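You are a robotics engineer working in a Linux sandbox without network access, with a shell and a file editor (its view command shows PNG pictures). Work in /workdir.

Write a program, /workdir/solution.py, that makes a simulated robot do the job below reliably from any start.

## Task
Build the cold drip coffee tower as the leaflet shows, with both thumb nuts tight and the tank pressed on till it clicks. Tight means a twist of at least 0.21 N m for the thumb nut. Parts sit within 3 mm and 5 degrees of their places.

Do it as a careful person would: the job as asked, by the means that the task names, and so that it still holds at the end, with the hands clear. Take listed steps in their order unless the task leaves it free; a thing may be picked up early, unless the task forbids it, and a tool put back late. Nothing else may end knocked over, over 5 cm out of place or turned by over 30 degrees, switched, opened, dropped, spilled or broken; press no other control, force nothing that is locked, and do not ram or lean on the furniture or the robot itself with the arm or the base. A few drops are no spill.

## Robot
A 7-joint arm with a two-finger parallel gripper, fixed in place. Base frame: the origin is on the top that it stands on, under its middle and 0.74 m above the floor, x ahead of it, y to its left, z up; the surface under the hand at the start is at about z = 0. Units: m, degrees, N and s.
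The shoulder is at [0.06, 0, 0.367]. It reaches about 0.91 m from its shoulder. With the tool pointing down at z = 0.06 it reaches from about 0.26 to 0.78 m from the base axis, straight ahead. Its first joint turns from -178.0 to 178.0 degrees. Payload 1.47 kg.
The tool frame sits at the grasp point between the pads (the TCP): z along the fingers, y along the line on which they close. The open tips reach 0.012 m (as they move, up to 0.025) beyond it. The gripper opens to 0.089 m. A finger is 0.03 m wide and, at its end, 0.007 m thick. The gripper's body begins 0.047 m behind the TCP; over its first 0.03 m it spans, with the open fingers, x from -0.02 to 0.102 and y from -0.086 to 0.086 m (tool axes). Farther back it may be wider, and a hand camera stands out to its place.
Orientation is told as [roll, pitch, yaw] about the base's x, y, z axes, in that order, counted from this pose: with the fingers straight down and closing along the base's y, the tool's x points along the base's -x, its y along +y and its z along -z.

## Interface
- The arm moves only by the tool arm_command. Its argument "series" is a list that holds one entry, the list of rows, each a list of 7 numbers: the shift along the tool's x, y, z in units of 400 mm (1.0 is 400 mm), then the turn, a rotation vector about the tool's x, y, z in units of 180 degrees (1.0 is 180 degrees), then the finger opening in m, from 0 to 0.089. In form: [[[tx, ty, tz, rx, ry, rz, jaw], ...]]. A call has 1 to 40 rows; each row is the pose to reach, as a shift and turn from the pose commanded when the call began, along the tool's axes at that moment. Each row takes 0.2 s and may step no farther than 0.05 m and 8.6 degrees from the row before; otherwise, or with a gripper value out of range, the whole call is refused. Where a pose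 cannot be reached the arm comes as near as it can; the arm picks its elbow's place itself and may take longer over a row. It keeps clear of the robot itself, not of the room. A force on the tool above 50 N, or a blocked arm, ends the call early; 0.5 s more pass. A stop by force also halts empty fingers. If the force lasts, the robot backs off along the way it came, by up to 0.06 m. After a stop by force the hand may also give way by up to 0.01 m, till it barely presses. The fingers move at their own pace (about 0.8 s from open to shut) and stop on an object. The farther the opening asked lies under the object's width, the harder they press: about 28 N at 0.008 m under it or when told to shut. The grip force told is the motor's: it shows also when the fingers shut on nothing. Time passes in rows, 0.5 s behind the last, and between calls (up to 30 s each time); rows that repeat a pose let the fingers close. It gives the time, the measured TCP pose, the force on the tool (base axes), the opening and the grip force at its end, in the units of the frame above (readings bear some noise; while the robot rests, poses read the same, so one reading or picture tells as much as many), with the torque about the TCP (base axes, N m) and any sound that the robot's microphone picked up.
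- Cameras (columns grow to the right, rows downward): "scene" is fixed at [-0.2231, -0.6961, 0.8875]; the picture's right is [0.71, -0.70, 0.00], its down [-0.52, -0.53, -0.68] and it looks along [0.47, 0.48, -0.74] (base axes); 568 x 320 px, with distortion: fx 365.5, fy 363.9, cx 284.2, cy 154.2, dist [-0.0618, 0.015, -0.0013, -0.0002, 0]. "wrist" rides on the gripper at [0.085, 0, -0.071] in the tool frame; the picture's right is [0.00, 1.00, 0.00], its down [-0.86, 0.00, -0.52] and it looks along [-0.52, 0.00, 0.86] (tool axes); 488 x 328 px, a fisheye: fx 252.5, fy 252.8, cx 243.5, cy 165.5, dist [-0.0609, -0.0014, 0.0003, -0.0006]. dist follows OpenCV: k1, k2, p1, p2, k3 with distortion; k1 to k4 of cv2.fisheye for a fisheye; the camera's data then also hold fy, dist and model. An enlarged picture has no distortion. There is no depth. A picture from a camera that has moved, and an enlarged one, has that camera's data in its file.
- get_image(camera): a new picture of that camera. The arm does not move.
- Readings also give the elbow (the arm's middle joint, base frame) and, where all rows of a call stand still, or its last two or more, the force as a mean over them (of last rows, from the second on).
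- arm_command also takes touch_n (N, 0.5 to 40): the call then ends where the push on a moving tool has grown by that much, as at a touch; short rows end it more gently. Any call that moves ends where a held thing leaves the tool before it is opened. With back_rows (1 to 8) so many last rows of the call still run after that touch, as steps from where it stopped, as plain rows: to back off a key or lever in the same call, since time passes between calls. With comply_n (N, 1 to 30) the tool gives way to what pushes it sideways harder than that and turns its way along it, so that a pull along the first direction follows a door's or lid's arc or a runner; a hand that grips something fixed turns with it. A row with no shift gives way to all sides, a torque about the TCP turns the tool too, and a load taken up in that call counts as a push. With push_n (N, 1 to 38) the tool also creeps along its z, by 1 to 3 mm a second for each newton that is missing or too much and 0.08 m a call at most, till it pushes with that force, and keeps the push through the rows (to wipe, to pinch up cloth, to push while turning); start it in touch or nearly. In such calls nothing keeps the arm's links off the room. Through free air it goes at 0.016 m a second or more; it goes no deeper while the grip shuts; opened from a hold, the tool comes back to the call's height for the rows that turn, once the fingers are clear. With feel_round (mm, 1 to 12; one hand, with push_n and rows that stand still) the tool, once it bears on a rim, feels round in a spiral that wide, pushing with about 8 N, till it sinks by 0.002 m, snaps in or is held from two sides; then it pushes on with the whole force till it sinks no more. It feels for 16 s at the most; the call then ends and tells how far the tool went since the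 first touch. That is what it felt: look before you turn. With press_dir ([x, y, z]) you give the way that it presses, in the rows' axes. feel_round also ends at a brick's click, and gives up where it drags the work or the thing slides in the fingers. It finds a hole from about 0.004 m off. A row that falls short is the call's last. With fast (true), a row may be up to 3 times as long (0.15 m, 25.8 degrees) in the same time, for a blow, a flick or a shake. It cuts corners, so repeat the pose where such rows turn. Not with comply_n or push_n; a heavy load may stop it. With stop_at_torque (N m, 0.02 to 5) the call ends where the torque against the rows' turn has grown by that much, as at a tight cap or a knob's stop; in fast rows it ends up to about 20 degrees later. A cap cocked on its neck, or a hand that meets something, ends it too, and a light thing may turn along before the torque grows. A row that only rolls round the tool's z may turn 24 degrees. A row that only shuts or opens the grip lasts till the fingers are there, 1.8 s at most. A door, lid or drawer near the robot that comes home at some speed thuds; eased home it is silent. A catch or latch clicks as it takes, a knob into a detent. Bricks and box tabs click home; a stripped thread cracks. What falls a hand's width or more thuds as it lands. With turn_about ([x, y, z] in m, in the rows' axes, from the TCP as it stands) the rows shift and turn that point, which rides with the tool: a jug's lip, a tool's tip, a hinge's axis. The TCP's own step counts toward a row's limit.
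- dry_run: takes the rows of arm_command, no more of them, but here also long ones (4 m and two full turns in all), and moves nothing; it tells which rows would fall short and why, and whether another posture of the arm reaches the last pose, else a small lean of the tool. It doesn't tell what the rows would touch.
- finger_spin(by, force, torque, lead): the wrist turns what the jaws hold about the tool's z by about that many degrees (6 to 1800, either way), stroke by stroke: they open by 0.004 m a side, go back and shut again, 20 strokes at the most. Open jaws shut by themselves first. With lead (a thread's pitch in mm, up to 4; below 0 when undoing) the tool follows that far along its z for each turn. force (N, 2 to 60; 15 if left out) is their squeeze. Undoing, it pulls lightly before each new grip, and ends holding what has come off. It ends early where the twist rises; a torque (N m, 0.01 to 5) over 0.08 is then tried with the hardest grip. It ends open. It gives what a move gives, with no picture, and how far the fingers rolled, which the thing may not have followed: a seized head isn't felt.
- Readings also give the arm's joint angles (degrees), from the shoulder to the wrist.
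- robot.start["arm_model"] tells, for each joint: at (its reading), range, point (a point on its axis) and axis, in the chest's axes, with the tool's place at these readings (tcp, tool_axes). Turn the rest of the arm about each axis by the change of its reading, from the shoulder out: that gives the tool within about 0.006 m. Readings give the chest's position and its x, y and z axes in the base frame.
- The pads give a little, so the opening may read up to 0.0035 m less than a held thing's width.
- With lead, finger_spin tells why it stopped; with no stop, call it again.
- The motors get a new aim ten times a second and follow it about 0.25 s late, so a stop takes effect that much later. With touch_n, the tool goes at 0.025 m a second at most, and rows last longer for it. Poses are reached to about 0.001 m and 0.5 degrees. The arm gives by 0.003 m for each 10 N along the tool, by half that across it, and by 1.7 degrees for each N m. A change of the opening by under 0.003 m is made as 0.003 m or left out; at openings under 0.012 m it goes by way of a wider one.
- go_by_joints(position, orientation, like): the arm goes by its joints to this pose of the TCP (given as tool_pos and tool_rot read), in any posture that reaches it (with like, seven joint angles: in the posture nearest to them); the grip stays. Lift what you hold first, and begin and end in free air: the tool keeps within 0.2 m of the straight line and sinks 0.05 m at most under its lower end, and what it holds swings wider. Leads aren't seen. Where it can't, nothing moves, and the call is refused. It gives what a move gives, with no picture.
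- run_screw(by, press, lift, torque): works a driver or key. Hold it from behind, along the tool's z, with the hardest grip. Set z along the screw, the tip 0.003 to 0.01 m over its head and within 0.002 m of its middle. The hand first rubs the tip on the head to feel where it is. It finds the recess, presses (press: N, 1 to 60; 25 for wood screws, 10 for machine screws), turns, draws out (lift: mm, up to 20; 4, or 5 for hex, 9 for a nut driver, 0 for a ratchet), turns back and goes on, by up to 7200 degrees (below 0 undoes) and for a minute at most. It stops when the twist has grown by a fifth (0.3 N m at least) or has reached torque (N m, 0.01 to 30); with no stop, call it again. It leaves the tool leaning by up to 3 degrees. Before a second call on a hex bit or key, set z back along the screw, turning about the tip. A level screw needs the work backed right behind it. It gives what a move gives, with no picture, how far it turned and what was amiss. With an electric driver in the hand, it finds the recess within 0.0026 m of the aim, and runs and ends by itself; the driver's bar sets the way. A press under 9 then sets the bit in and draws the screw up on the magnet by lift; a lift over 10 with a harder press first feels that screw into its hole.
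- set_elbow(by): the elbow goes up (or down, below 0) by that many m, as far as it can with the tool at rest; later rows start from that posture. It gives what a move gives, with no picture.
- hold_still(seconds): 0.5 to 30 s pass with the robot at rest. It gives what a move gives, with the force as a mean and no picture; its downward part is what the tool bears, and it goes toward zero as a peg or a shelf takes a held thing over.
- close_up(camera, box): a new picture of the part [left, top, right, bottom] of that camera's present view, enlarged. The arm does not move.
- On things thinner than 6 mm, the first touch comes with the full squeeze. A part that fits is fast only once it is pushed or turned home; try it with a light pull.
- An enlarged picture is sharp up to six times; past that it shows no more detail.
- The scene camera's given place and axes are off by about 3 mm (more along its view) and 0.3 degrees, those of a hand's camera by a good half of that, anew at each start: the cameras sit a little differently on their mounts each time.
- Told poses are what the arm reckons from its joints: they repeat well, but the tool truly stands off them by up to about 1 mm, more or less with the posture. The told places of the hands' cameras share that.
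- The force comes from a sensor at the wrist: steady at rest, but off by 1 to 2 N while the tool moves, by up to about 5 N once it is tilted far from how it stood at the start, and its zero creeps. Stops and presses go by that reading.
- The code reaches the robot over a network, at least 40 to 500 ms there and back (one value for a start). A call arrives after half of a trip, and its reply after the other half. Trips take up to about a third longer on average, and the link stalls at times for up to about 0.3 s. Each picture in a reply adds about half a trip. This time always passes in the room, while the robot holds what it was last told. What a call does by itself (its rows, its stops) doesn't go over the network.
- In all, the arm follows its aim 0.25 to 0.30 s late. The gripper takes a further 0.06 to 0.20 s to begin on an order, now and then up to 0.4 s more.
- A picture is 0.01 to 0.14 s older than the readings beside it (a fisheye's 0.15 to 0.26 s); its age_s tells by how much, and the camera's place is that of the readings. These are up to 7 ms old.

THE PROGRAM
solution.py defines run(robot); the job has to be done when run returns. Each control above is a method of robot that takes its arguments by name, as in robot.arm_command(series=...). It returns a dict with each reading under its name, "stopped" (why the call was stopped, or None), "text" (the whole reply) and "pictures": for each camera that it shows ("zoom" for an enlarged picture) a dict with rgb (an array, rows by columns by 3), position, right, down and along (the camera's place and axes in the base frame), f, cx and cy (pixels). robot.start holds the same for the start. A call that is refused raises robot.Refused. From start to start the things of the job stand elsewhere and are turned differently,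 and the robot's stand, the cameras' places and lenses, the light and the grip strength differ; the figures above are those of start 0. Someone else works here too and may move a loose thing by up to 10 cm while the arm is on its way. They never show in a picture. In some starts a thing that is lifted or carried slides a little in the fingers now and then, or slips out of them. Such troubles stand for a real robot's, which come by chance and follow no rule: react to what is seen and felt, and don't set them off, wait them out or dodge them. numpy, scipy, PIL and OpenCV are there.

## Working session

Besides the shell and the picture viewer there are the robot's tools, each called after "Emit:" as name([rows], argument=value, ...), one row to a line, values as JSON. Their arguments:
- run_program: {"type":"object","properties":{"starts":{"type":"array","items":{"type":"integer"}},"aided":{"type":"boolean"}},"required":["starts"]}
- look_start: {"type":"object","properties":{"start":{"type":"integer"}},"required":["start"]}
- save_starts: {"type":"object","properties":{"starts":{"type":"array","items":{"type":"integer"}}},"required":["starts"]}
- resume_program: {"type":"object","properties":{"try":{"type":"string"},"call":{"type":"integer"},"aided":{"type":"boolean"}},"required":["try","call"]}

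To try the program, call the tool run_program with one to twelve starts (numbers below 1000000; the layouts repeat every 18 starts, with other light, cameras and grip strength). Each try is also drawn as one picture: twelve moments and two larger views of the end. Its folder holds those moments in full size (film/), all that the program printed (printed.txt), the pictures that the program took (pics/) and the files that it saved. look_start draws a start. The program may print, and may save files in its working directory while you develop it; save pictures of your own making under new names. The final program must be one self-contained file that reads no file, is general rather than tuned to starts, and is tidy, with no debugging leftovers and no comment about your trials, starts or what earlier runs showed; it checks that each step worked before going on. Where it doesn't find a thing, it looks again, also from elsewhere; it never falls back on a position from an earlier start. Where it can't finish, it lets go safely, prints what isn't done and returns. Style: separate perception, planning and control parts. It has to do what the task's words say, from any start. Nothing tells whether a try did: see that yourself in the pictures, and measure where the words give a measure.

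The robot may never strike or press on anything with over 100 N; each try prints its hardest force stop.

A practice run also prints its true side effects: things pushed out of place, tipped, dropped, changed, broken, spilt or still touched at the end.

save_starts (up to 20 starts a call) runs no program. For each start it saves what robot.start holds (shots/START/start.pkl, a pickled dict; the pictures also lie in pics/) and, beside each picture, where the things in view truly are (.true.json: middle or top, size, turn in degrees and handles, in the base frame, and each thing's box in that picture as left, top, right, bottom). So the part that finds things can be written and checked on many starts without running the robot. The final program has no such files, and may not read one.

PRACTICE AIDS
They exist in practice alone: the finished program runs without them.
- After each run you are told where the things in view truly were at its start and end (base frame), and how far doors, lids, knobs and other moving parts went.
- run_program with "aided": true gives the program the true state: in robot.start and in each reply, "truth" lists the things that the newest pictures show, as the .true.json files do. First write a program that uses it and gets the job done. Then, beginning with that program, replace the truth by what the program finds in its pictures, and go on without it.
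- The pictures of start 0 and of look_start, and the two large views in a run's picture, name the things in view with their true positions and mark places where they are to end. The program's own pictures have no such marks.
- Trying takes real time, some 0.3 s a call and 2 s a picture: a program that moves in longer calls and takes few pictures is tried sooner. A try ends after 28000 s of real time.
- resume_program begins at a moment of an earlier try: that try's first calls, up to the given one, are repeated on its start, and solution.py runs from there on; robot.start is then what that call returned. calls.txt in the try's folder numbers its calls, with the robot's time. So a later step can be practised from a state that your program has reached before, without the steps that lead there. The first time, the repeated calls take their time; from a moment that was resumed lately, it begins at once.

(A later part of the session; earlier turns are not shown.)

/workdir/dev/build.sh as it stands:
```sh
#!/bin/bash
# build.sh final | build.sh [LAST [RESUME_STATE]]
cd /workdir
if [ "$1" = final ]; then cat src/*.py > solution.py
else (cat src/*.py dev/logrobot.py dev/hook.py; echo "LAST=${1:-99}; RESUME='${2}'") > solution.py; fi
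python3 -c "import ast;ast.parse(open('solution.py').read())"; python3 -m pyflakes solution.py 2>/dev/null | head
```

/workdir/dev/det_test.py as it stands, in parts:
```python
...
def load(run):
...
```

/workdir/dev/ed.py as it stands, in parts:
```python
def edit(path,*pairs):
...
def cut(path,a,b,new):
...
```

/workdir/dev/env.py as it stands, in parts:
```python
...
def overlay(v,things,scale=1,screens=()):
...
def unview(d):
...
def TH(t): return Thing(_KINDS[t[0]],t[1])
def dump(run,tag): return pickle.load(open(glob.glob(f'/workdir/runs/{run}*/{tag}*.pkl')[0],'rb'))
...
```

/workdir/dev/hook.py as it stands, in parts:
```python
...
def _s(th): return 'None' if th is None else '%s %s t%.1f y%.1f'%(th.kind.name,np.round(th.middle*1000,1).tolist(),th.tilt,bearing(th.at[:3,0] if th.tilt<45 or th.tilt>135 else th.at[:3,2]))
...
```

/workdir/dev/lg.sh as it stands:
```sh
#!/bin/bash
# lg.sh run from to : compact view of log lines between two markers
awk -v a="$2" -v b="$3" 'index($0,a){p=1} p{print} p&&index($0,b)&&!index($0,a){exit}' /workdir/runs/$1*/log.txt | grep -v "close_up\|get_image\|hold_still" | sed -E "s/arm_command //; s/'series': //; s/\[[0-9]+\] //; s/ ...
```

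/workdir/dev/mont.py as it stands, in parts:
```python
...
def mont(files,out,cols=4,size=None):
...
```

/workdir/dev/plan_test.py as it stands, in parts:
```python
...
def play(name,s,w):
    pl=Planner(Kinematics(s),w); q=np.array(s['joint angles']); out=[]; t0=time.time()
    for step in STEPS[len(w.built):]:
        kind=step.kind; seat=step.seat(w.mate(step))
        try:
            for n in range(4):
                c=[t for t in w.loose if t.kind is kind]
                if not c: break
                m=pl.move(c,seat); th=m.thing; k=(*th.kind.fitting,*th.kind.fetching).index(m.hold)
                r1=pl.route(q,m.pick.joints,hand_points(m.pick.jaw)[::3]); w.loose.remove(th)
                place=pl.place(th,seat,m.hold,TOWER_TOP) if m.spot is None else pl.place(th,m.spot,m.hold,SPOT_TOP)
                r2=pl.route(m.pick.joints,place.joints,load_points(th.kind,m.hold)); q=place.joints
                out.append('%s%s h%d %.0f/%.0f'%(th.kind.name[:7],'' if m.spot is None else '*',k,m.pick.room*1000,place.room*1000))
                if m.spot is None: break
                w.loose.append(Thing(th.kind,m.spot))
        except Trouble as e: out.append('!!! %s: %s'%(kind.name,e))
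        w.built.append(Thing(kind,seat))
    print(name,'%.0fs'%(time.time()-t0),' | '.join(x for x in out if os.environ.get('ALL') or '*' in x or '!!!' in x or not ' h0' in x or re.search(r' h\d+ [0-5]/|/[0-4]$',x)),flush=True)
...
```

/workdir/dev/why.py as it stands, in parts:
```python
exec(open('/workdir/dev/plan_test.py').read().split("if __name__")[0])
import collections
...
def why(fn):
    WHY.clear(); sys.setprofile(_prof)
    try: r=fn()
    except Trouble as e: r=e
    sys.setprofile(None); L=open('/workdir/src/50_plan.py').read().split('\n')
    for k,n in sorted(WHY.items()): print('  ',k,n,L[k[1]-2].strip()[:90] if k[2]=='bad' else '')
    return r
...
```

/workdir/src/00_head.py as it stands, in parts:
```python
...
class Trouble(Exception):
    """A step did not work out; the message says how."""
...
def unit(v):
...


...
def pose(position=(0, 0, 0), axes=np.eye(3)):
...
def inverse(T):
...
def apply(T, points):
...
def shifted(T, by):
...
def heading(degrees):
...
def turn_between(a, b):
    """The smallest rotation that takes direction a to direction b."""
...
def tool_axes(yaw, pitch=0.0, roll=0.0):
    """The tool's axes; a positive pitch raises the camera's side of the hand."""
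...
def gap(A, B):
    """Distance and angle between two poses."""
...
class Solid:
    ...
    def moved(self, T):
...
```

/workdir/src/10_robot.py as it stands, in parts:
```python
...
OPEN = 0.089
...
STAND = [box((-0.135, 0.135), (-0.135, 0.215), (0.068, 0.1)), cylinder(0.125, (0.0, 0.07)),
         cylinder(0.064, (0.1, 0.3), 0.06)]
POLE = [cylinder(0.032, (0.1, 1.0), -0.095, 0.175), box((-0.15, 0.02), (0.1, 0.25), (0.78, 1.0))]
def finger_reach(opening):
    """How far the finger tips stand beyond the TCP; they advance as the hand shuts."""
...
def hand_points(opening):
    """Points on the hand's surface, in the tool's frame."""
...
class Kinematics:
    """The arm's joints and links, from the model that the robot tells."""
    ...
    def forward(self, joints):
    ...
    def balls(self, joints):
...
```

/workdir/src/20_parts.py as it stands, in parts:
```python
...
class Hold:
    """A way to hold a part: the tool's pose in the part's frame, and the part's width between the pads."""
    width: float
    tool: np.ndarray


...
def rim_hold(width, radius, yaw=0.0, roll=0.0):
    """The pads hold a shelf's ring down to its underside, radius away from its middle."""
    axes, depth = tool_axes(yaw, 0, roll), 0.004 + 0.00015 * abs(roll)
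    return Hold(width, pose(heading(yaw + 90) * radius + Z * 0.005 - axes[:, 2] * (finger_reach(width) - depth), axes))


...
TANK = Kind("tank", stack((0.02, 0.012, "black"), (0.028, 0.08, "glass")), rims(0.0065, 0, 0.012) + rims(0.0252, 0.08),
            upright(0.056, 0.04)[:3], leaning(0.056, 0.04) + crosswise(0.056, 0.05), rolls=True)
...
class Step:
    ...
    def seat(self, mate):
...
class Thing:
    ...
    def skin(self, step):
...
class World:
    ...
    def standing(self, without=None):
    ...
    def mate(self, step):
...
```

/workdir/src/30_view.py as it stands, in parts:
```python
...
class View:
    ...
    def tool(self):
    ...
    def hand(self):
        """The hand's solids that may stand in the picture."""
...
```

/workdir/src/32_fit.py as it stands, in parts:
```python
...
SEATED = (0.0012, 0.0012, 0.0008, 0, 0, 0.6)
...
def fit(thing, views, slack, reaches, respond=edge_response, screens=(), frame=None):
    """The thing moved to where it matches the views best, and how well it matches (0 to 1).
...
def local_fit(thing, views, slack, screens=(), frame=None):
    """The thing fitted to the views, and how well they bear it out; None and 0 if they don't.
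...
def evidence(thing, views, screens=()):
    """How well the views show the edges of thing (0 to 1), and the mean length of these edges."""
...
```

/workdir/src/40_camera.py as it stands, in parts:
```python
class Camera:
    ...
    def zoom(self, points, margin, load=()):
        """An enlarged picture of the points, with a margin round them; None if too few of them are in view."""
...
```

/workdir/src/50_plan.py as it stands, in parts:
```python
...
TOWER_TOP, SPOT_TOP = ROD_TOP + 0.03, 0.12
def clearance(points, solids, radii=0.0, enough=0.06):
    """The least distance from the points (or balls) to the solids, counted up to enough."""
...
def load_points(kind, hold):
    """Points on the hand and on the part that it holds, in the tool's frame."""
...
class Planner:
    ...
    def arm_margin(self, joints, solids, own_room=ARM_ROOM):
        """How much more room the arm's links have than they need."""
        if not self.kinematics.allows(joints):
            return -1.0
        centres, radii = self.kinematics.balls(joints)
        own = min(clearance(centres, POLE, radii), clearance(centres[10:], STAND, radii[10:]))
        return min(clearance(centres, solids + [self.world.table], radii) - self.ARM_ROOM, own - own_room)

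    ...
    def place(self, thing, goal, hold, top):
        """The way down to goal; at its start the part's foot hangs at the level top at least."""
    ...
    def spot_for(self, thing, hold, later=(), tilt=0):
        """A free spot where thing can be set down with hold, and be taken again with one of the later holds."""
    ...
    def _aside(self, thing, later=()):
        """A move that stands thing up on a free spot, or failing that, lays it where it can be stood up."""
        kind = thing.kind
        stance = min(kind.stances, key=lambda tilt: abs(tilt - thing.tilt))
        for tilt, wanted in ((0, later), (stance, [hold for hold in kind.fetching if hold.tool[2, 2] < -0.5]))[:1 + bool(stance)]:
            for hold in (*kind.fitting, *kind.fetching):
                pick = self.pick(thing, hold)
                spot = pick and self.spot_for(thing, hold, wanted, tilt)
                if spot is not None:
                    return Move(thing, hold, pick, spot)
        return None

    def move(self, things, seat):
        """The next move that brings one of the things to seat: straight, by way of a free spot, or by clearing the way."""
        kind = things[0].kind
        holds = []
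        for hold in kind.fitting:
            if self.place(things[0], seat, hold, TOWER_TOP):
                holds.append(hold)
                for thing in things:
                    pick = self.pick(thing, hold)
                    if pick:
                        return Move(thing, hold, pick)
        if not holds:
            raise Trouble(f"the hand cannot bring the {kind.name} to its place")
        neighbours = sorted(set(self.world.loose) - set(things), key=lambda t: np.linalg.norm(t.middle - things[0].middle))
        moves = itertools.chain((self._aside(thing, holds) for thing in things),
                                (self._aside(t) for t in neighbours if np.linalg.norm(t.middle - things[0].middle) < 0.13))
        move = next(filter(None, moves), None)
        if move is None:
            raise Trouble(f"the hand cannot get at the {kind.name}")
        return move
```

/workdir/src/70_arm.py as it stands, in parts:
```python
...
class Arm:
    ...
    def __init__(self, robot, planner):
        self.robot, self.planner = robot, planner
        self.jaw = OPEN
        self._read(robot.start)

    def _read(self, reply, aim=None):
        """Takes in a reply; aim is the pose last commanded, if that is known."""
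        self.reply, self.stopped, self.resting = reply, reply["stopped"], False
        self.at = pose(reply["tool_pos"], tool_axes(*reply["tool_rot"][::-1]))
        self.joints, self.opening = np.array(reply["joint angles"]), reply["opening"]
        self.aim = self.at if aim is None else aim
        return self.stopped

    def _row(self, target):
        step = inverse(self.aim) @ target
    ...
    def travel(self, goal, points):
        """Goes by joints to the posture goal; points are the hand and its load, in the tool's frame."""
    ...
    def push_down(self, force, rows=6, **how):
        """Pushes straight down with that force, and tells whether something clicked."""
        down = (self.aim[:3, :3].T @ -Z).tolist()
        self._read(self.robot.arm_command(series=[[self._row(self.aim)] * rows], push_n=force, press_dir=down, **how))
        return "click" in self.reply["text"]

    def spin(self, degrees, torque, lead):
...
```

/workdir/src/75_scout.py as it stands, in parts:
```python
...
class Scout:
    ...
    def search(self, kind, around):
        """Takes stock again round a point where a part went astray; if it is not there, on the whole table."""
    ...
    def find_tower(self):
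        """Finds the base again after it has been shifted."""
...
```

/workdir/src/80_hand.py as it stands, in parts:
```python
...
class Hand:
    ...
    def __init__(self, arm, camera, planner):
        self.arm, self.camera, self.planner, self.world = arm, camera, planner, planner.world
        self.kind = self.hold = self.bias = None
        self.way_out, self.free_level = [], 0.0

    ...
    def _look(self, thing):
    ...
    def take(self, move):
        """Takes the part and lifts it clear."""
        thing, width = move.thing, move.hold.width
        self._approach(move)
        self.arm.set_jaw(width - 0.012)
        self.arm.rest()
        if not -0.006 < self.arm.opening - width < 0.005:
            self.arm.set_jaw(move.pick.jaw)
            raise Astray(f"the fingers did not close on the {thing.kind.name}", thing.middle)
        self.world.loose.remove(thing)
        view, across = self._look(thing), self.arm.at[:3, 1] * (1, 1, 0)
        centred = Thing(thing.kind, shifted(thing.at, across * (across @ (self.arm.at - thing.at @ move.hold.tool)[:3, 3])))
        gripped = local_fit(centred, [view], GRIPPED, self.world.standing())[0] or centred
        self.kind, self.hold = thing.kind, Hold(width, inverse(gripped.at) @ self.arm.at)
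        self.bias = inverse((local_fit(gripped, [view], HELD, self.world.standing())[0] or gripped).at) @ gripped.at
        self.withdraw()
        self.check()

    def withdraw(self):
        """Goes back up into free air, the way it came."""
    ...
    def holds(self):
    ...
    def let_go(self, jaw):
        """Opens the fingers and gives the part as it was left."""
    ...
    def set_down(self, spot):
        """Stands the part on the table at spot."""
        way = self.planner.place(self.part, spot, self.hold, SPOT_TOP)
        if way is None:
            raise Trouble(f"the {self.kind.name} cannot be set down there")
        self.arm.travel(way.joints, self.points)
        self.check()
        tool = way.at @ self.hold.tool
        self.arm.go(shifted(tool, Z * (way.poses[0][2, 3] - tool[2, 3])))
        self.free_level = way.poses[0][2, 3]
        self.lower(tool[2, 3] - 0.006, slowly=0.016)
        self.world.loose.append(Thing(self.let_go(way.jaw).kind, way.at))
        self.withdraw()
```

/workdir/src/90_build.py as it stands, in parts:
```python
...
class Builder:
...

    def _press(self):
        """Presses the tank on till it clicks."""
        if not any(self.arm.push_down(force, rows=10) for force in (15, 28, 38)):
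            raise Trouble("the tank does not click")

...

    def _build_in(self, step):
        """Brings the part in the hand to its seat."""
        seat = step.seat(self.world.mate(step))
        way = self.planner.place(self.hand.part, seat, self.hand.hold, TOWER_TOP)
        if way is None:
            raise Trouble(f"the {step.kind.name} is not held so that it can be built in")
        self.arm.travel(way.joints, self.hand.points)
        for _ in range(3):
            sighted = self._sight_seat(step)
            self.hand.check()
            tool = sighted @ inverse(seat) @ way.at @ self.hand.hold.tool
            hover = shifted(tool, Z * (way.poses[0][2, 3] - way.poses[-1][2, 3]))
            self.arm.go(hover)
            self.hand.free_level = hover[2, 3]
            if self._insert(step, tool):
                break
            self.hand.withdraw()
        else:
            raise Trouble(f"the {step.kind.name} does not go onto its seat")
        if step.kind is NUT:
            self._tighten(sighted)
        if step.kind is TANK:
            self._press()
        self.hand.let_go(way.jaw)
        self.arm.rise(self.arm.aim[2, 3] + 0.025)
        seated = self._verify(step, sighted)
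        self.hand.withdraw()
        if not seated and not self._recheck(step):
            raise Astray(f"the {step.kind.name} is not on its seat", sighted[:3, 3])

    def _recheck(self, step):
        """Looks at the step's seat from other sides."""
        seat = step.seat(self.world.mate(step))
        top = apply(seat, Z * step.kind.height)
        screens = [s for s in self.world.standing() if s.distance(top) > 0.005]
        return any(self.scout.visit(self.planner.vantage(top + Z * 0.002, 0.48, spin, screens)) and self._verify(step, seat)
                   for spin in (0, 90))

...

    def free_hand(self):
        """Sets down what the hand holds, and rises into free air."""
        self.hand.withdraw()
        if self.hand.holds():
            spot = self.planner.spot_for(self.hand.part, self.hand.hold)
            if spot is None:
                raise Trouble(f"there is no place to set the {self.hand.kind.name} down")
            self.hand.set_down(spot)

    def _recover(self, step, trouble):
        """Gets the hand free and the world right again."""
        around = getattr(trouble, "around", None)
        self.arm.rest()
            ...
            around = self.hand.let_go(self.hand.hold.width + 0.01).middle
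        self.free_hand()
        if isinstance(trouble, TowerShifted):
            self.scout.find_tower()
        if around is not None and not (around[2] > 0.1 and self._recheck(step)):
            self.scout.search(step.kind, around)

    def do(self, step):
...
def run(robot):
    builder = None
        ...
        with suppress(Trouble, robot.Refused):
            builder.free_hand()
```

View /workdir/dev/v.png

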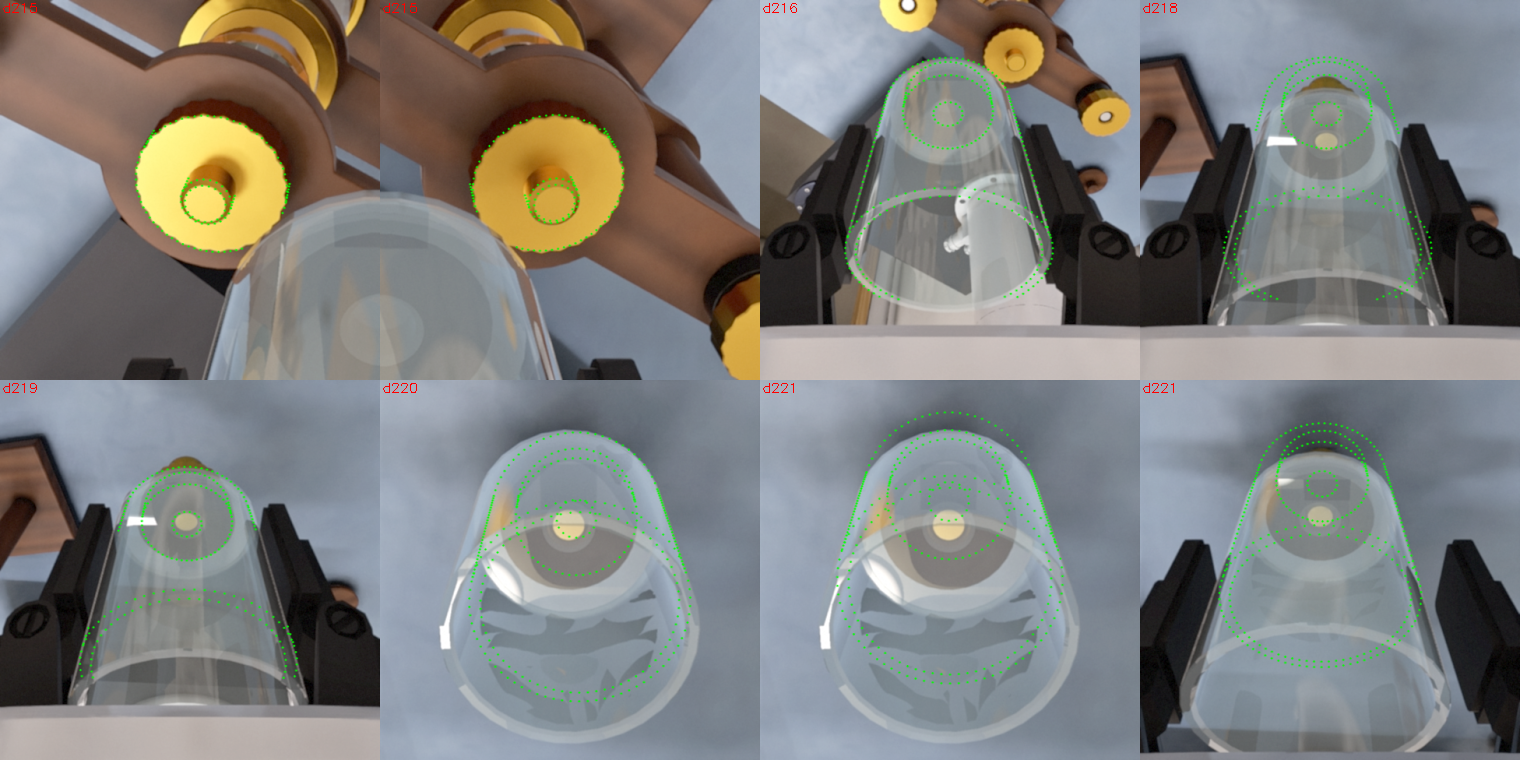

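```bash
cd /workdir && export OMP_NUM_THREADS=1 OPENBLAS_NUM_THREADS=1 && cat > /tmp/a.py <<'E'
exec(open('/workdir/dev/env.py').read())
d=dump('016_start28','d221'); vs=[unview(v) for v in d['views']]
th=TH(d['thing'])
for z in (0.028,0.031,0.034):
    t=Thing(TANK,pose((0.366,0.0207,z)))
    f,s=fit(t,vs,(0.003,0.003,0.003,1,1,0),(0.008,0.003,0.001)); print(_s(f),s,evidence(f,vs))
mont([overlay(v,[(f,(0,255,0))]) for v in vs],'dev/v.png',2,1.0)
# wide shelf after rolled grasp
d=dump('016_start23','d052'); vs=[unview(v) for v in d['views']]; th=TH(d['thing']); tool=d['tool']
pinch=apply(tool,Z*(finger_reach(0.0155)-0.00625))
z=th.at[:3,2]; y=tool[:3,1]; R=turn_between(z,unit(z-y*(y@z)))
t=th.moved(pose(pinch,R)@pose(-pinch)); print(_s(t),evidence(t,vs))
f,w=local_fit(t,vs,(0.001,0.001,0.001,3,3,1.5)); print(_s(f),w,evidence(f,vs))
for tag in ('d054','d057','d060','d063'):
    d=dump('016_start23',tag); vs=[unview(v) for v in d['views']]
    t2=Thing(f.kind,d['tool']@inverse(tool)@f.at); g,w=local_fit(t2,vs,(0.001,0.001,0.001,2,2,1)); print(_s(t2),_s(g),w,evidence(g,vs))
# self collision
s=pickle.load(open('runs/016_start28/end.pkl','rb'))['start']; K=Kinematics(s)
for q in ([-90.9,-7.5,84.5,166.4,26.1,16.3,155.0],[-70.3,-28.1,66.5,164.4,45.9,37.0,140.1],[2.7,9.5,1.9,166.7,3.5,-3.5,-3.1],[3.5,-20.1,0.4,167,0.8,25.7,-0.9]):
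    c,r=K.balls(q); D=np.linalg.norm(c[:4,None]-c[None,11:],axis=2)-r[:4,None]-r[None,11:]
    H=apply(K.forward(q),hand_points(0.074))
    print(q,D.min(1),D.argmin(1)+11,'hand',(np.linalg.norm(c[:4,None]-H,axis=2).min(1)-r[:4]),'stand',clearance(c[10:],STAND,r[10:]),clearance(H,STAND),'pole',clearance(c,POLE,r))
print(s['arm_model']['range'])
E
python3 /tmp/a.py
```

```text
tank [370.9, 21.3, 69.3] t0.7 y0.0 0.39876173086847777 (np.float64(0.7655421914165806), np.float64(0.7035))
tank [371.0, 21.3, 69.2] t0.7 y0.0 0.39804009111153166 (np.float64(0.7678315670510796), np.float64(0.7035))
tank [368.8, 20.2, 77.8] t0.7 y0.0 0.21313320530690036 (np.float64(0.436767243697462), np.float64(0.6416666666666667))
wide-hole shelf [171.3, 92.0, 29.3] t15.2 y105.1 (np.float64(0.7658319411827141), np.float64(0.7233333333333334))
wide-hole shelf [170.8, 92.3, 28.3] t15.0 y104.4 1.0216335585780207 (np.float64(0.7188741550730844), np.float64(0.7408333333333333))
wide-hole shelf [194.2, 111.0, 148.3] t15.0 y104.4 wide-hole shelf [193.9, 110.9, 147.4] t14.4 y104.5 1.2639982569041173 (np.float64(0.872342507215403), np.float64(0.735))
wide-hole shelf [309.7, -168.4, 282.8] t15.3 y75.1 wide-hole shelf [309.4, -168.4, 282.0] t14.9 y75.2 1.1873278790009212 (np.float64(0.8547042952153631), np.float64(0.735))
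wide-hole shelf [310.1, -169.3, 283.2] t15.3 y75.1 wide-hole shelf [309.9, -169.2, 282.7] t15.0 y75.3 1.2081482320116534 (np.float64(0.8691718896543372), np.float64(0.7233333333333334))
wide-hole shelf [309.3, -169.0, 282.4] t15.0 y75.0 wide-hole shelf [309.1, -168.9, 282.1] t14.7 y75.2 1.2019488730628147 (np.float64(0.8679073339251684), np.float64(0.7233333333333334))
[-90.9, -7.5, 84.5, 166.4, 26.1, 16.3, 155.0] [-0.0149 -0.0364  0.0284  0.0873] [15 11 11 11] hand [0.0702 0.1171 0.2049 0.2715] stand 0.06 0.06 pole 0.06
[-70.3, -28.1, 66.5, 164.4, 45.9, 37.0, 140.1] [-0.001  -0.0146  0.0364  0.0901] [13 11 11 11] hand [0.0889 0.1353 0.2136 0.2764] stand 0.06 0.06 pole 0.06
[2.7, 9.5, 1.9, 166.7, 3.5, -3.5, -3.1] [0.103  0.0864 0.0719 0.088 ] [16 11 11 11] hand [0.1898 0.2116 0.2329 0.2657] stand 0.06 0.06 pole 0.06
[3.5, -20.1, 0.4, 167, 0.8, 25.7, -0.9] [0.1029 0.0879 0.0723 0.0876] [16 11 11 11] hand [0.1887 0.217  0.2407 0.2751] stand 0.06 0.06 pole 0.04593745165180474
[[-175.0, 175.0], [-116.0, 118.0], [-175.0, 175.0], [-3.0, 181.0], [-175.0, 175.0], [-95.0, 178.0], [-175.0, 175.0]]
```

```bash
cd /workdir && grep -n -B1 "finger_spin" runs/012_start18/log.txt | cut -c1-400; grep -n "finger_spin" runs/016_start28/log.txt | cut -c1-30 | tr '\n' ' '; grep "rose to" runs/016_start28/log.txt | cut -c150-700;  dev/lg.sh 016_start28 "=== STEP 12" "=== STEP 13" 200 | grep -v "finger_spin\|2[01] rows" | tail -32
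```

```text
537-450 [639] get_image {'camera': 'wrist'} 
538:451 [828] finger_spin {'by': 720, 'force': 15, 'torque': 0.3, 'lead': 1.25} 550.3 [0.2181, -0.1423, 0.2638] [0.2, -0.6, 4.9] [-0.2, -1.4, 0.0] [0.19, -0.03, 0.0] 0.0444 0.1 [-90.3, -71.8, 42.3, 165.5, 40.8, 82.8, 94.6] mean force: [-0.62, -1.56, -0.11] | fingers rolled: 630.0 | strokes: 7
--
542-454 [830] get_image {'camera': 'wrist'} 
543:455 [995] finger_spin {'by': 720, 'force': 15, 'torque': 0.3, 'lead': 1.25} 623.2 [0.2183, -0.1423, 0.2624] [0.1, -0.6, -15.8] [-0.1, -1.3, 0.4] [0.19, -0.03, 0.0] 0.044 0.2 [-92.4, -74.0, 44.0, 165.5, 42.8, 84.5, 113.4] mean force: [-0.28, -1.53, 0.38] | fingers rolled: 420.0 | strokes: 7
--
547-458 [997] get_image {'camera': 'wrist'} 
548:459 [1139] finger_spin {'by': 720, 'force': 15, 'torque': 0.3, 'lead': 1.25} 685.4 [0.218, -0.1421, 0.261] [0.2, -0.8, -16.2] [-0.6, -1.2, 0.5] [0.17, -0.09, 0.0] 0.0448 0.0 [-92.1, -73.9, 44.0, 165.9, 42.9, 84.2, 113.8] mean force: [-0.5, -1.27, 0.56] | fingers rolled: 280.0 | strokes: 6
--
552-462 [1141] get_image {'camera': 'wrist'} 
553:463 [1277] finger_spin {'by': 720, 'force': 15, 'torque': 0.3, 'lead': 1.25} 747.6 [0.2178, -0.1421, 0.2585] [0.3, -1.2, -16.9] [-0.6, -1.6, -0.1] [0.23, -0.1, 0.01] 0.0452 0.1 [-91.9, -74.0, 44.0, 166.4, 43.5, 83.8, 114.4] mean force: [-0.76, -1.38, -0.1] | fingers rolled: 280.0 | strokes: 6
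--
644-540 [1365] get_image {'camera': 'wrist'} 
645:541 [1472] finger_spin {'by': 720, 'force': 15, 'torque': 0.3, 'lead': 1.25} 870.0 [0.3572, -0.1278, 0.2632] [0.2, 0.6, -24.2] [-1.1, -1.6, 0.0] [0.24, -0.17, -0.01] 0.0444 0.0 [-69.1, -32.5, 43.8, 149.7, 26.0, 58.4, 159.4] mean force: [-0.99, -1.63, -0.2] | fingers rolled: 720.0 | strokes: 5
--
649-544 [1474] get_image {'camera': 'wrist'} 
650:545 [1599] finger_spin {'by': 720, 'force': 15, 'torque': 0.3, 'lead': 1.25} 921.6 [0.3579, -0.1284, 0.2612] [0.7, 0.1, -24.6] [-1.0, -1.9, 0.2] [0.28, -0.16, 0.0] 0.0444 0.1 [-58.7, -28.3, 34.0, 150.7, 19.7, 55.1, 165.0] mean force: [-0.94, -1.88, 0.33] | fingers rolled: 720.0 | strokes: 5
--
654-548 [1601] get_image {'camera': 'wrist'} 
655:549 [1727] finger_spin {'by': 720, 'force': 15, 'torque': 0.3, 'lead': 1.25} 973.8 [0.3585, -0.1279, 0.2593] [0.7, -0.2, -24.8] [-1.0, -2.0, 0.2] [0.29, -0.15, 0.0] 0.0444 0.0 [-58.8, -28.5, 34.4, 151.2, 20.2, 54.5, 165.0] mean force: [-0.96, -1.97, 0.17] | fingers rolled: 720.0 | strokes: 5
--
659-552 [1729] get_image {'camera': 'wrist'} 
660:553 [1778] finger_spin {'by': 720, 'force': 15, 'torque': 0.3, 'lead': 1.25} 995.5 [0.3583, -0.1279, 0.2593] [-0.7, 0.2, 146.4] [-1.3, -1.7, -0.2] [0.24, -0.2, 0.0] 0.0444 0.0 [-26.0, -23.8, 2.4, 152.0, 2.1, 51.5, 8.6] mean force: [-1.3, -1.52, -0.06] | fingers rolled: 1.0 | strokes: 2 | stopped: the twist at the wrist rose to the torque asked for
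855:627 [1228] finger_spin {'b 857:629 [1285] finger_spin {'b 859:631 [1332] finger_spin {'b 861:633 [1385] finger_spin {'b 863:635 [1437] finger_spin {'b 865:637 [1482] finger_spin {'b 867:639 [1523] finger_spin {'b 869:641 [1576] finger_spin {'b 871:643 [1630] finger_spin {'b 873:645 [1681] finger_spin {'b 875:647 [1728] finger_spin {'b 877:649 [1774] finger_spin {'b 879:651 [1823] finger_spin {'b 881:653 [1871] finger_spin {'b 883:655 [1915] finger_spin {'b 885:657 [1970] finger_spin {'b 887:659 [2026] finger_spin {'b 983:728 [2222] finger_spin {'b 985:730 [2263] finger_spin {'b 987:732 [2301] finger_spin {'b 989:734 [2348] finger_spin {'b 991:736 [2392] finger_spin {'b 993:738 [2432] finger_spin {'b 995:740 [2479] finger_spin {'b 997:742 [2523] finger_spin {'b 999:744 [2569] finger_spin {'b 1001:746 [2614] finger_spin {' 1003:748 [2661] finger_spin {' 1005:750 [2711] finger_spin {' 1007:752 [2762] finger_spin {' 1009:754 [2798] finger_spin {' 1011:756 [2850] finger_spin {' 1013:758 [2914] finger_spin {' .05, -0.08, 0.01] 0.0453 0.2 [37.8, -42.4, 0.0, 164.1, -0.1, 58.3, -46.9] mean force: [-0.37, 0.52, -0.54] | fingers rolled: 20.0 | strokes: 2 | stopped: the twist at the wrist rose to the torque asked for
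06, -0.13, -0.01] 0.0443 0.1 [35.4, -24.2, 24.7, 150.5, 12.3, 51.9, 4.1] mean force: [-0.63, 0.53, 0.0] | fingers rolled: 80.0 | strokes: 3 | stopped: the twist at the wrist rose to the torque asked for
# d170 _sight w1.47 ev0.99 len0.18 d [3,1.2,-1.3] 0.0deg thumb nut [3,581.2,6.2] t0.0 y-84.1  T[0.003,0.582,0.008],0)]
702 {'7 rows->[-0.2,-0.1,18.8,0,-0,-0,48]','touch_n': 5} 1283.9 [0.0027,0.582,0.0275] [0.1,-0.1,-84.1] [-0.3,0.3,-0.4] [-0.04,-0.08,0] 0.0477 0.0 
703 {'1 rows->[0,0,0,0,0,0,18]'} 1285.2 [0.0028,0.5817,0.0275] [0.1,-0.1,-84.1] [-0.2,0.4,-0.2] [-0.09,-0.09,0] 0.0295 28.5 mean force: [-0.28,0.28,-0.01]
# d171 take w1.44 ev0.99 len0.14 d [-0,0.2,0] 0.0deg thumb nut [3.3,581.5,6.2] t0.0 y-84.1  T[0.003,0.582,0.008],0)]
# d172 take w1.44 ev0.99 len0.14 d [-0,0.1,0.1] 0.0deg thumb nut [3.3,581.6,6.3] t0.0 y-84.1  T[0.003,0.582,0.008],0)]
706 {'1 rows->[0,0,-18,0,0,0,18]'} 1288.1 [0.0024,0.5811,0.0457] [0.1,-0.1,-84.1] [-0.3,0.5,-1.1] [-0.06,-0.07,-0.01] 0.0295 27.7 
707 {'1 rows->[0,-0,-22,0,0,0,18]'} 1289.0 [0.0037,0.5804,0.0665] [0.1,-0.1,-84.1] [-0.4,0.1,-1] [-0.01,-0.08,0] 0.0295 28.0 
708 {'3 rows->[0,0,-80,0,0,0,18]'} 1290.4 [0.003,0.5804,0.1471] [0.1,-0.1,-84.1] [-0.2,0.5,-1.1] [-0.07,-0.05,0] 0.0295 27.4 
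# d173 check w1.45 ev0.99 len0.14 d [0,-0.2,-0.2] 0.0deg thumb nut [3.4,580.5,126.1] t0.0 y-84.1  T[0.003,0.581,0.127],1)]
# d174 check w1.45 ev0.99 len0.14 d [0,-0.5,-0.4] 0.1deg thumb nut [3.4,580.3,125.8] t0.1 y-84.1  T[0.003,0.581,0.127],1)]
# in hand [-0.4,-0.1,28.5] [0.001,0.004,-1]
711 go_by_joints {} 1294.9 [0.1586,0.4613,0.2658] [1.1,0,-109.9] [-0.3,0.5,-0.9] [-0.07,-0.07,-0.01] 0.0295 28.3 
712 go_by_joints {} 1296.4 [0.224,0.29,0.3081] [0.4,0.1,-136.4] [-0.3,0.7,-1] [-0.08,-0.07,0] 0.0295 28.1 
713 {'1 rows->[-0,40,0.2,0,0,-0,18]'} 1297.4 [0.2514,0.2608,0.3079] [0.4,0.1,-136.3] [-0.4,0.1,-0.7] [-0.01,-0.09,0] 0.0295 28.0 
717 {'3 rows->[0,-80,-0.3,0,0,-0,18]'} 1301.3 [0.197,0.3186,0.3077] [0.4,0.1,-136.3] [-0.2,0.4,-0.9] [-0.05,-0.06,-0.01] 0.0295 27.6 
# d175 _sight_seat w1.42 ev0.94 len0.03 d [0.4,-0.5,0.4] 0.2deg rods [241.1,220.9,121.7] t0.0 y103.5  T[0.241,0.221,0.132],0)]
# d176 _sight_seat w1.42 ev0.94 len0.03 d [-0,0,0] 0.0deg rod [224.8,289,121.7] t0.0 y103.5 
# d177 check w1.45 ev0.99 len0.14 d [0.2,0.3,0.6] 0.0deg thumb nut [197.6,318.5,286.9] t0.4 y-136.3  T[0.198,0.319,0.288],0)]
# d178 check w1.46 ev1.00 len0.14 d [0.1,0.2,0.4] 0.7deg thumb nut [197.4,318.4,286.7] t0.5 y-136.3  T[0.198,0.319,0.288],0)]
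# in hand [-0.4,-0.1,28.5] [0.001,0.004,-1]
722 {'2 rows->[0.1,40.7,-0.2,-0,-0,0.2,18]'} 1305.4 [0.225,0.2889,0.3083] [0.4,0.1,-136.3] [0,0.6,-1] [-0.06,-0.03,0] 0.0295 28.2 
723 {'1 rows->[-0,-0.1,31,0,0,0,18]','touch_n': 4} 1307.4 [0.2251,0.2892,0.2776] [0.4,0.1,-136.3] [-0.5,0.4,-0.8] [-0.05,-0.1,0] 0.0295 28.4 
724 {'11 rows->[-0,-0.1,16,0,0,0,18]','touch_n': 4} 1309.6 [0.2254,0.2891,0.2704] [0.4,0.1,-136.3] [-0.6,0.3,-0.1] [-0.06,-0.04,-0.01] 0.0295 27.9 stopped in row 8: TOUCH
725 {'6 rows->[0,0,0,0,0,0,18]','push_n': 8,'press_dir': [-0.001,-0.004,1],'feel_round': 3} 1312.6 [0.224,0.289,0.2641] [0.3,0.3,-136.3] [-0.4,0.6,0.2] [-0.03,-0.06,-0.01] 0.0295 27.7 mean force: [-2.
# insert True [-1.1,-0.3,5.4]
726 {'1 rows->[0,0,0,0,0,0,40]'} 1314.2 [0.224,0.289,0.264] [0.3,0.3,-136.3] [-0.2,0.3,-0.3] [-0.04,-0.06,-0.01] 0.0397 0.0 mean force: [-0.26,0.43,-0.11]
727 {'13 rows->[0.6,0.6,0.1,0.5,-0,-86.6,40]'} 1317.5 [0.2247,0.2888,0.2637] [0.3,0,-49.8] [-0.2,0.4,-0.2] [-0.05,-0.05,-0.01] 0.0397 0.1 
759 {'1 rows->[0,0,0,0,0,0,48]'} 1533.7 [0.2243,0.2893,0.2585] [0.1,0.5,-133.5] [-0.7,0.5,0.1] [-0.07,-0.12,0] 0.0484 0.1 mean force: [-0.68,0.48,0]
760 {'1 rows->[0.2,0,-25,0,0,0,48]'} 1534.7 [0.2239,0.2887,0.2836] [0.1,0.6,-133.5] [-0.5,0.5,0] [-0.06,-0.09,-0.01] 0.0484 0.1 
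# d179 _verify w1.47 ev0.99 len0.18 d [0.5,0.8,-0.4] 0.0deg thumb nut [225.3,289.8,237.3] t0.0 y103.5  T[0.225,0.289,0.237],0)]
763 {'1 rows->[0.2,0,-25.2,0,0,0,48]'} 1537.2 [0.2241,0.2887,0.309] [0.1,0.5,-133.5] [-0.5,0.4,0.1] [-0.04,-0.1,0] 0.0484 0.1 
# === STEP 13 drip valve call 763
```

```bash
cd /workdir
python3 - <<'E'
exec(open('dev/ed.py').read())
edit('src/20_parts.py',
('''    """A way to hold a part: the tool's pose in the part's frame, and the part's width between the pads."""
    width: float
    tool: np.ndarray
''','''    """A way to hold a part: the part's width between the pads, and the tool's pose in the part's frame.

    Pads that meet the part askew turn it flat against them as they shut; then the tool's pose becomes squared."""
    width: float
    tool: np.ndarray
    squared: np.ndarray = None

    @property
    def shut(self):
        return self if self.squared is None else Hold(self.width, self.squared)
'''),
('''    axes, depth = tool_axes(yaw, 0, roll), 0.004 + 0.00015 * abs(roll)
    return Hold(width, pose(heading(yaw + 90) * radius + Z * 0.005 - axes[:, 2] * (finger_reach(width) - depth), axes))
''','''    pinch, reach = heading(yaw + 90) * radius + Z * 0.005, finger_reach(width) - 0.004 - 0.00015 * abs(roll)
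    return Hold(width, *(pose(pinch - axes[:, 2] * reach, axes) for axes in (tool_axes(yaw, 0, roll), tool_axes(yaw))))
'''))
edit('src/50_plan.py',
('''        own = min(clearance(centres, POLE, radii), clearance(centres[10:], STAND, radii[10:]))
''','''        folded = np.linalg.norm(centres[:2, None] - centres[10:], axis=2) - radii[:2, None] - radii[10:]
        own = min(clearance(centres, POLE, radii), clearance(centres[10:], STAND, radii[10:]), folded.min())
'''),
('''spot = pick and self.spot_for(thing, hold, wanted, tilt)''','''spot = pick and self.spot_for(thing, hold.shut, wanted, tilt)'''),
('''            if self.place(things[0], seat, hold, TOWER_TOP):''','''            if self.place(things[0], seat, hold.shut, TOWER_TOP):'''))
edit('src/70_arm.py',
('''        self.jaw = OPEN
''','''        self.jaw, self.clicks = OPEN, 0
'''),
('''        self.aim = self.at if aim is None else aim
''','''        self.aim = self.at if aim is None else aim
        self.clicks += any(line.startswith("heard") and ("snap" in line or "click" in line)
                           for line in reply["text"].splitlines())
'''),
('''        """Pushes straight down with that force, and tells whether something clicked."""''','''        """Pushes straight down with that force."""'''),
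('''        return "click" in self.reply["text"]
''',''))
edit('src/80_hand.py',
('''        self.kind = self.hold = self.bias = None
''','''        self.kind = self.hold = self.bias = self.origin = None
'''),
('''        view, across = self._look(thing), self.arm.at[:3, 1] * (1, 1, 0)
        centred = Thing(thing.kind, shifted(thing.at, across * (across @ (self.arm.at - thing.at @ move.hold.tool)[:3, 3])))
''','''        view, across, planned = self._look(thing), self.arm.at[:3, 1] * (1, 1, 0), thing.at @ move.hold.tool
        centred = shifted(planned, across * (across @ (self.arm.at - planned)[:3, 3])) @ inverse(move.hold.shut.tool)
        centred = Thing(thing.kind, centred)
'''),
('''        self.kind, self.hold = thing.kind, Hold(width, inverse(gripped.at) @ self.arm.at)
''','''        self.kind, self.hold, self.origin = thing.kind, Hold(width, inverse(gripped.at) @ self.arm.at), move.pick
'''),
('''        self.world.loose.append(Thing(self.let_go(way.jaw).kind, way.at))
        self.withdraw()
''','''        self.world.loose.append(Thing(self.let_go(way.jaw).kind, way.at))
        self.withdraw()

    def put_back(self):
        """Leaves the part where it was taken."""
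        way = self.origin
        self.arm.travel(way.joints, self.points)
        self.way_out = way.poses[-2::-1]
        for target in way.poses[1:]:
            if self.arm.line(target, 0.005, touch_n=4):
                break
        self.world.loose.append(Thing(self.let_go(way.jaw).kind, way.at))
        self.withdraw()

    def empty(self):
        """Sets down what it holds, and rises into free air."""
        self.withdraw()
        if self.holds():
            spot = self.planner.spot_for(self.part, self.hold)
            self.put_back() if spot is None else self.set_down(spot)
'''))
cut('src/90_build.py','    def _press(self):','    def _build_in','''    def _press(self, clicks):
        """Presses the tank on, ever harder, till more than that many clicks have been heard."""
        for force in (12, 24, 38, 38):
            if self.arm.clicks == clicks:
                self.arm.push_down(force, rows=10)
        if self.arm.clicks == clicks:
            raise Trouble("the tank does not click")

    def _verify(self, step, seat):
        """Looks whether the part sits on its seat, and if so enters it as built."""
        part = Thing(step.kind, seat)
        seen, _ = local_fit(part, [self.camera.zoom(part.skin(0.01), 0.012)], SEATED, self.world.standing())
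        if seen is None or gap(seen.at, seat)[0] > 0.003:
            return False
        self.world.built.append(Thing(step.kind, shifted(seat, (seen.middle - part.middle) * (1, 1, 0))))
        return True

''')
edit('src/90_build.py',
('''        self.arm.travel(way.joints, self.hand.points)
        for _ in range(3):''','''        self.arm.travel(way.joints, self.hand.points)
        clicks = self.arm.clicks
        for _ in range(3):'''),
('self._press()','self._press(clicks)'),
('''        """Looks at the step's seat from other sides."""
''','''        """Looks at the tower and at the step's seat from other sides."""
        self.scout.find_tower()
'''),
('''        self.free_hand()
        if isinstance''','''        self.hand.empty()
        if isinstance'''),
('''        if around is not None and not (around[2] > 0.1 and self._recheck(step)):
            self.scout.search(step.kind, around)
''','''        if around is not None:
            over_seat = np.linalg.norm((around - step.seat(self.world.mate(step))[:3, 3])[:2]) < 0.015
            if not (over_seat and self._recheck(step)):
                self.scout.search(step.kind, around)
'''),
('''        if not seated and not self._recheck(step):
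''','''        if not seated:
'''),
('builder.free_hand()','builder.hand.empty()'))
cut('src/90_build.py','    def free_hand(self):','    def _recover','')
edit('dev/plan_test.py',('place=pl.place(th,seat,m.hold,TOWER_TOP) if m.spot is None else pl.place(th,m.spot,m.hold,SPOT_TOP)','place=pl.place(th,seat,m.hold.shut,TOWER_TOP) if m.spot is None else pl.place(th,m.spot,m.hold.shut,SPOT_TOP)'),('load_points(th.kind,m.hold)','load_points(th.kind,m.hold.shut)'))
E
grep -n "heard" runs/016_start28/log.txt | cut -c200-500; python3 -c "
import pickle;s=pickle.load(open('/workdir/runs/016_start28/end.pkl','rb'))['start'];print(repr(s['text'][:700]))"; dev/build.sh; export OMP_NUM_THREADS=1 OPENBLAS_NUM_THREADS=1; time python3 dev/plan_test.py $(seq 0 17)
```

```text
 17.9] [-0.11, -0.07, -0.1] 0.0542 27.7 [48.4, -34.2, 2.0, 156.1, 1.5, 57.2, 5.7] mean force: [-4.14, -2.48, 19.82] | heard: snap | stops so far: 1
'time_s: 0.0\ntool_pos: [0.3669, 0.3121, 0.2759]\ntool_rot: [0.0, 0.0, 0.0]\ncontact_force: [0.0, 0.0, 0.0]\nmoment: [0.0, 0.0, 0.0]\nopening: 0.0887\ngrip_force: 0.0\njoint angles: [39.8, -2.6, 5.6, 128.7, 0.3, 53.8, -134.8]\nelbow: [0.0872, 0.0289, 0.6619]\nchest position: [0.0, 0.0001, 0.3671]\nchest axes: [[1.0, 0.0004, 0.0], [-0.0004, 1.0, 0.0], [0.0, 0.0, 1.0]]'
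0 32s wide-ho h7 10/7 | thumb n* h1 7/60 | tank* h11 4/60
1 45s wide-ho h3 9/7 | grounds h1 20/16 | !!! thumb nut: the hand cannot get at the thumb nut | tank* h5 60/60 | lid h1 60/60
3 34s wide-ho h15 6/7 | tank* h14 5/60 | tank* h5 58/60
2 49s carafe* h3 8/31 | grounds h1 18/13 | short s* h8 45/60 | tank* h14 16/60 | tank* h11 53/56
5 25s wide-ho h7 11/7 | tank* h7 43/60
4 32s long sl h0 5/7 | wide-ho h7 10/7 | collar h1 13/8 | drip va h1 60/27 | lid h3 3/60
6 23s wide-ho h3 10/7 | stem fi h1 60/23
8 37s wide-ho h2 36/7 | thumb n* h1 21/31 | tank* h7 32/60
7 62s carafe* h1 59/60 | grounds h1 60/6 | stem fi h1 60/11 | short s h1 60/7 | collar h3 45/8 | tank* h12 8/55
10 27s thumb n* h5 60/60 | lid h1 60/60
9 52s short s h1 40/7 | collar h1 39/8 | thumb n* h5 4/60 | tank* h7 60/48
11 38s !!! carafe: the hand cannot bring the carafe to its place | grounds h1 25/16 | stem fi h1 60/23 | short s h1 48/7
12 27s wide-ho h7 11/7 | collar h1 8/8 | tank* h7 60/60 | lid h1 60/60
13 44s wide-ho h11 9/7 | thumb n* h1 28/53 | tank* h11 41/60
14 42s collar h3 14/8 | thumb n* h1 26/60 | tank* h5 37/60
15 63s carafe* h1 4/19 | wide-ho h3 10/7 | short s h1 8/7 | !!! collar: the hand cannot get at the collar
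16 59s carafe* h1 21/60 | short s* h10 38/25 | collar h3 46/7 | thumb n* h2 60/60 | thumb n* h1 60/60 | drip va h1 11/27
17 95s !!! carafe: the hand cannot bring the carafe to its place | grounds h1 43/13 | stem fi h1 14/16 | carafe* h13 3/60 | !!! thumb nut: there is no free way for the arm | tank* h5 60/60
real	7m21.194s
user	13m0.816s
sys	0m0.620s
```

```bash
cd /workdir && dev/build.sh && grep -c "" solution.py && grep -n "def put_back\|def empty\|def shut\|folded =" solution.py
```

```text
2170
362:    def shut(self):
1254:        folded = np.linalg.norm(centres[:2, None] - centres[10:], axis=2) - radii[:2, None] - radii[10:]
1861:    def put_back(self):
1872:    def empty(self):
```

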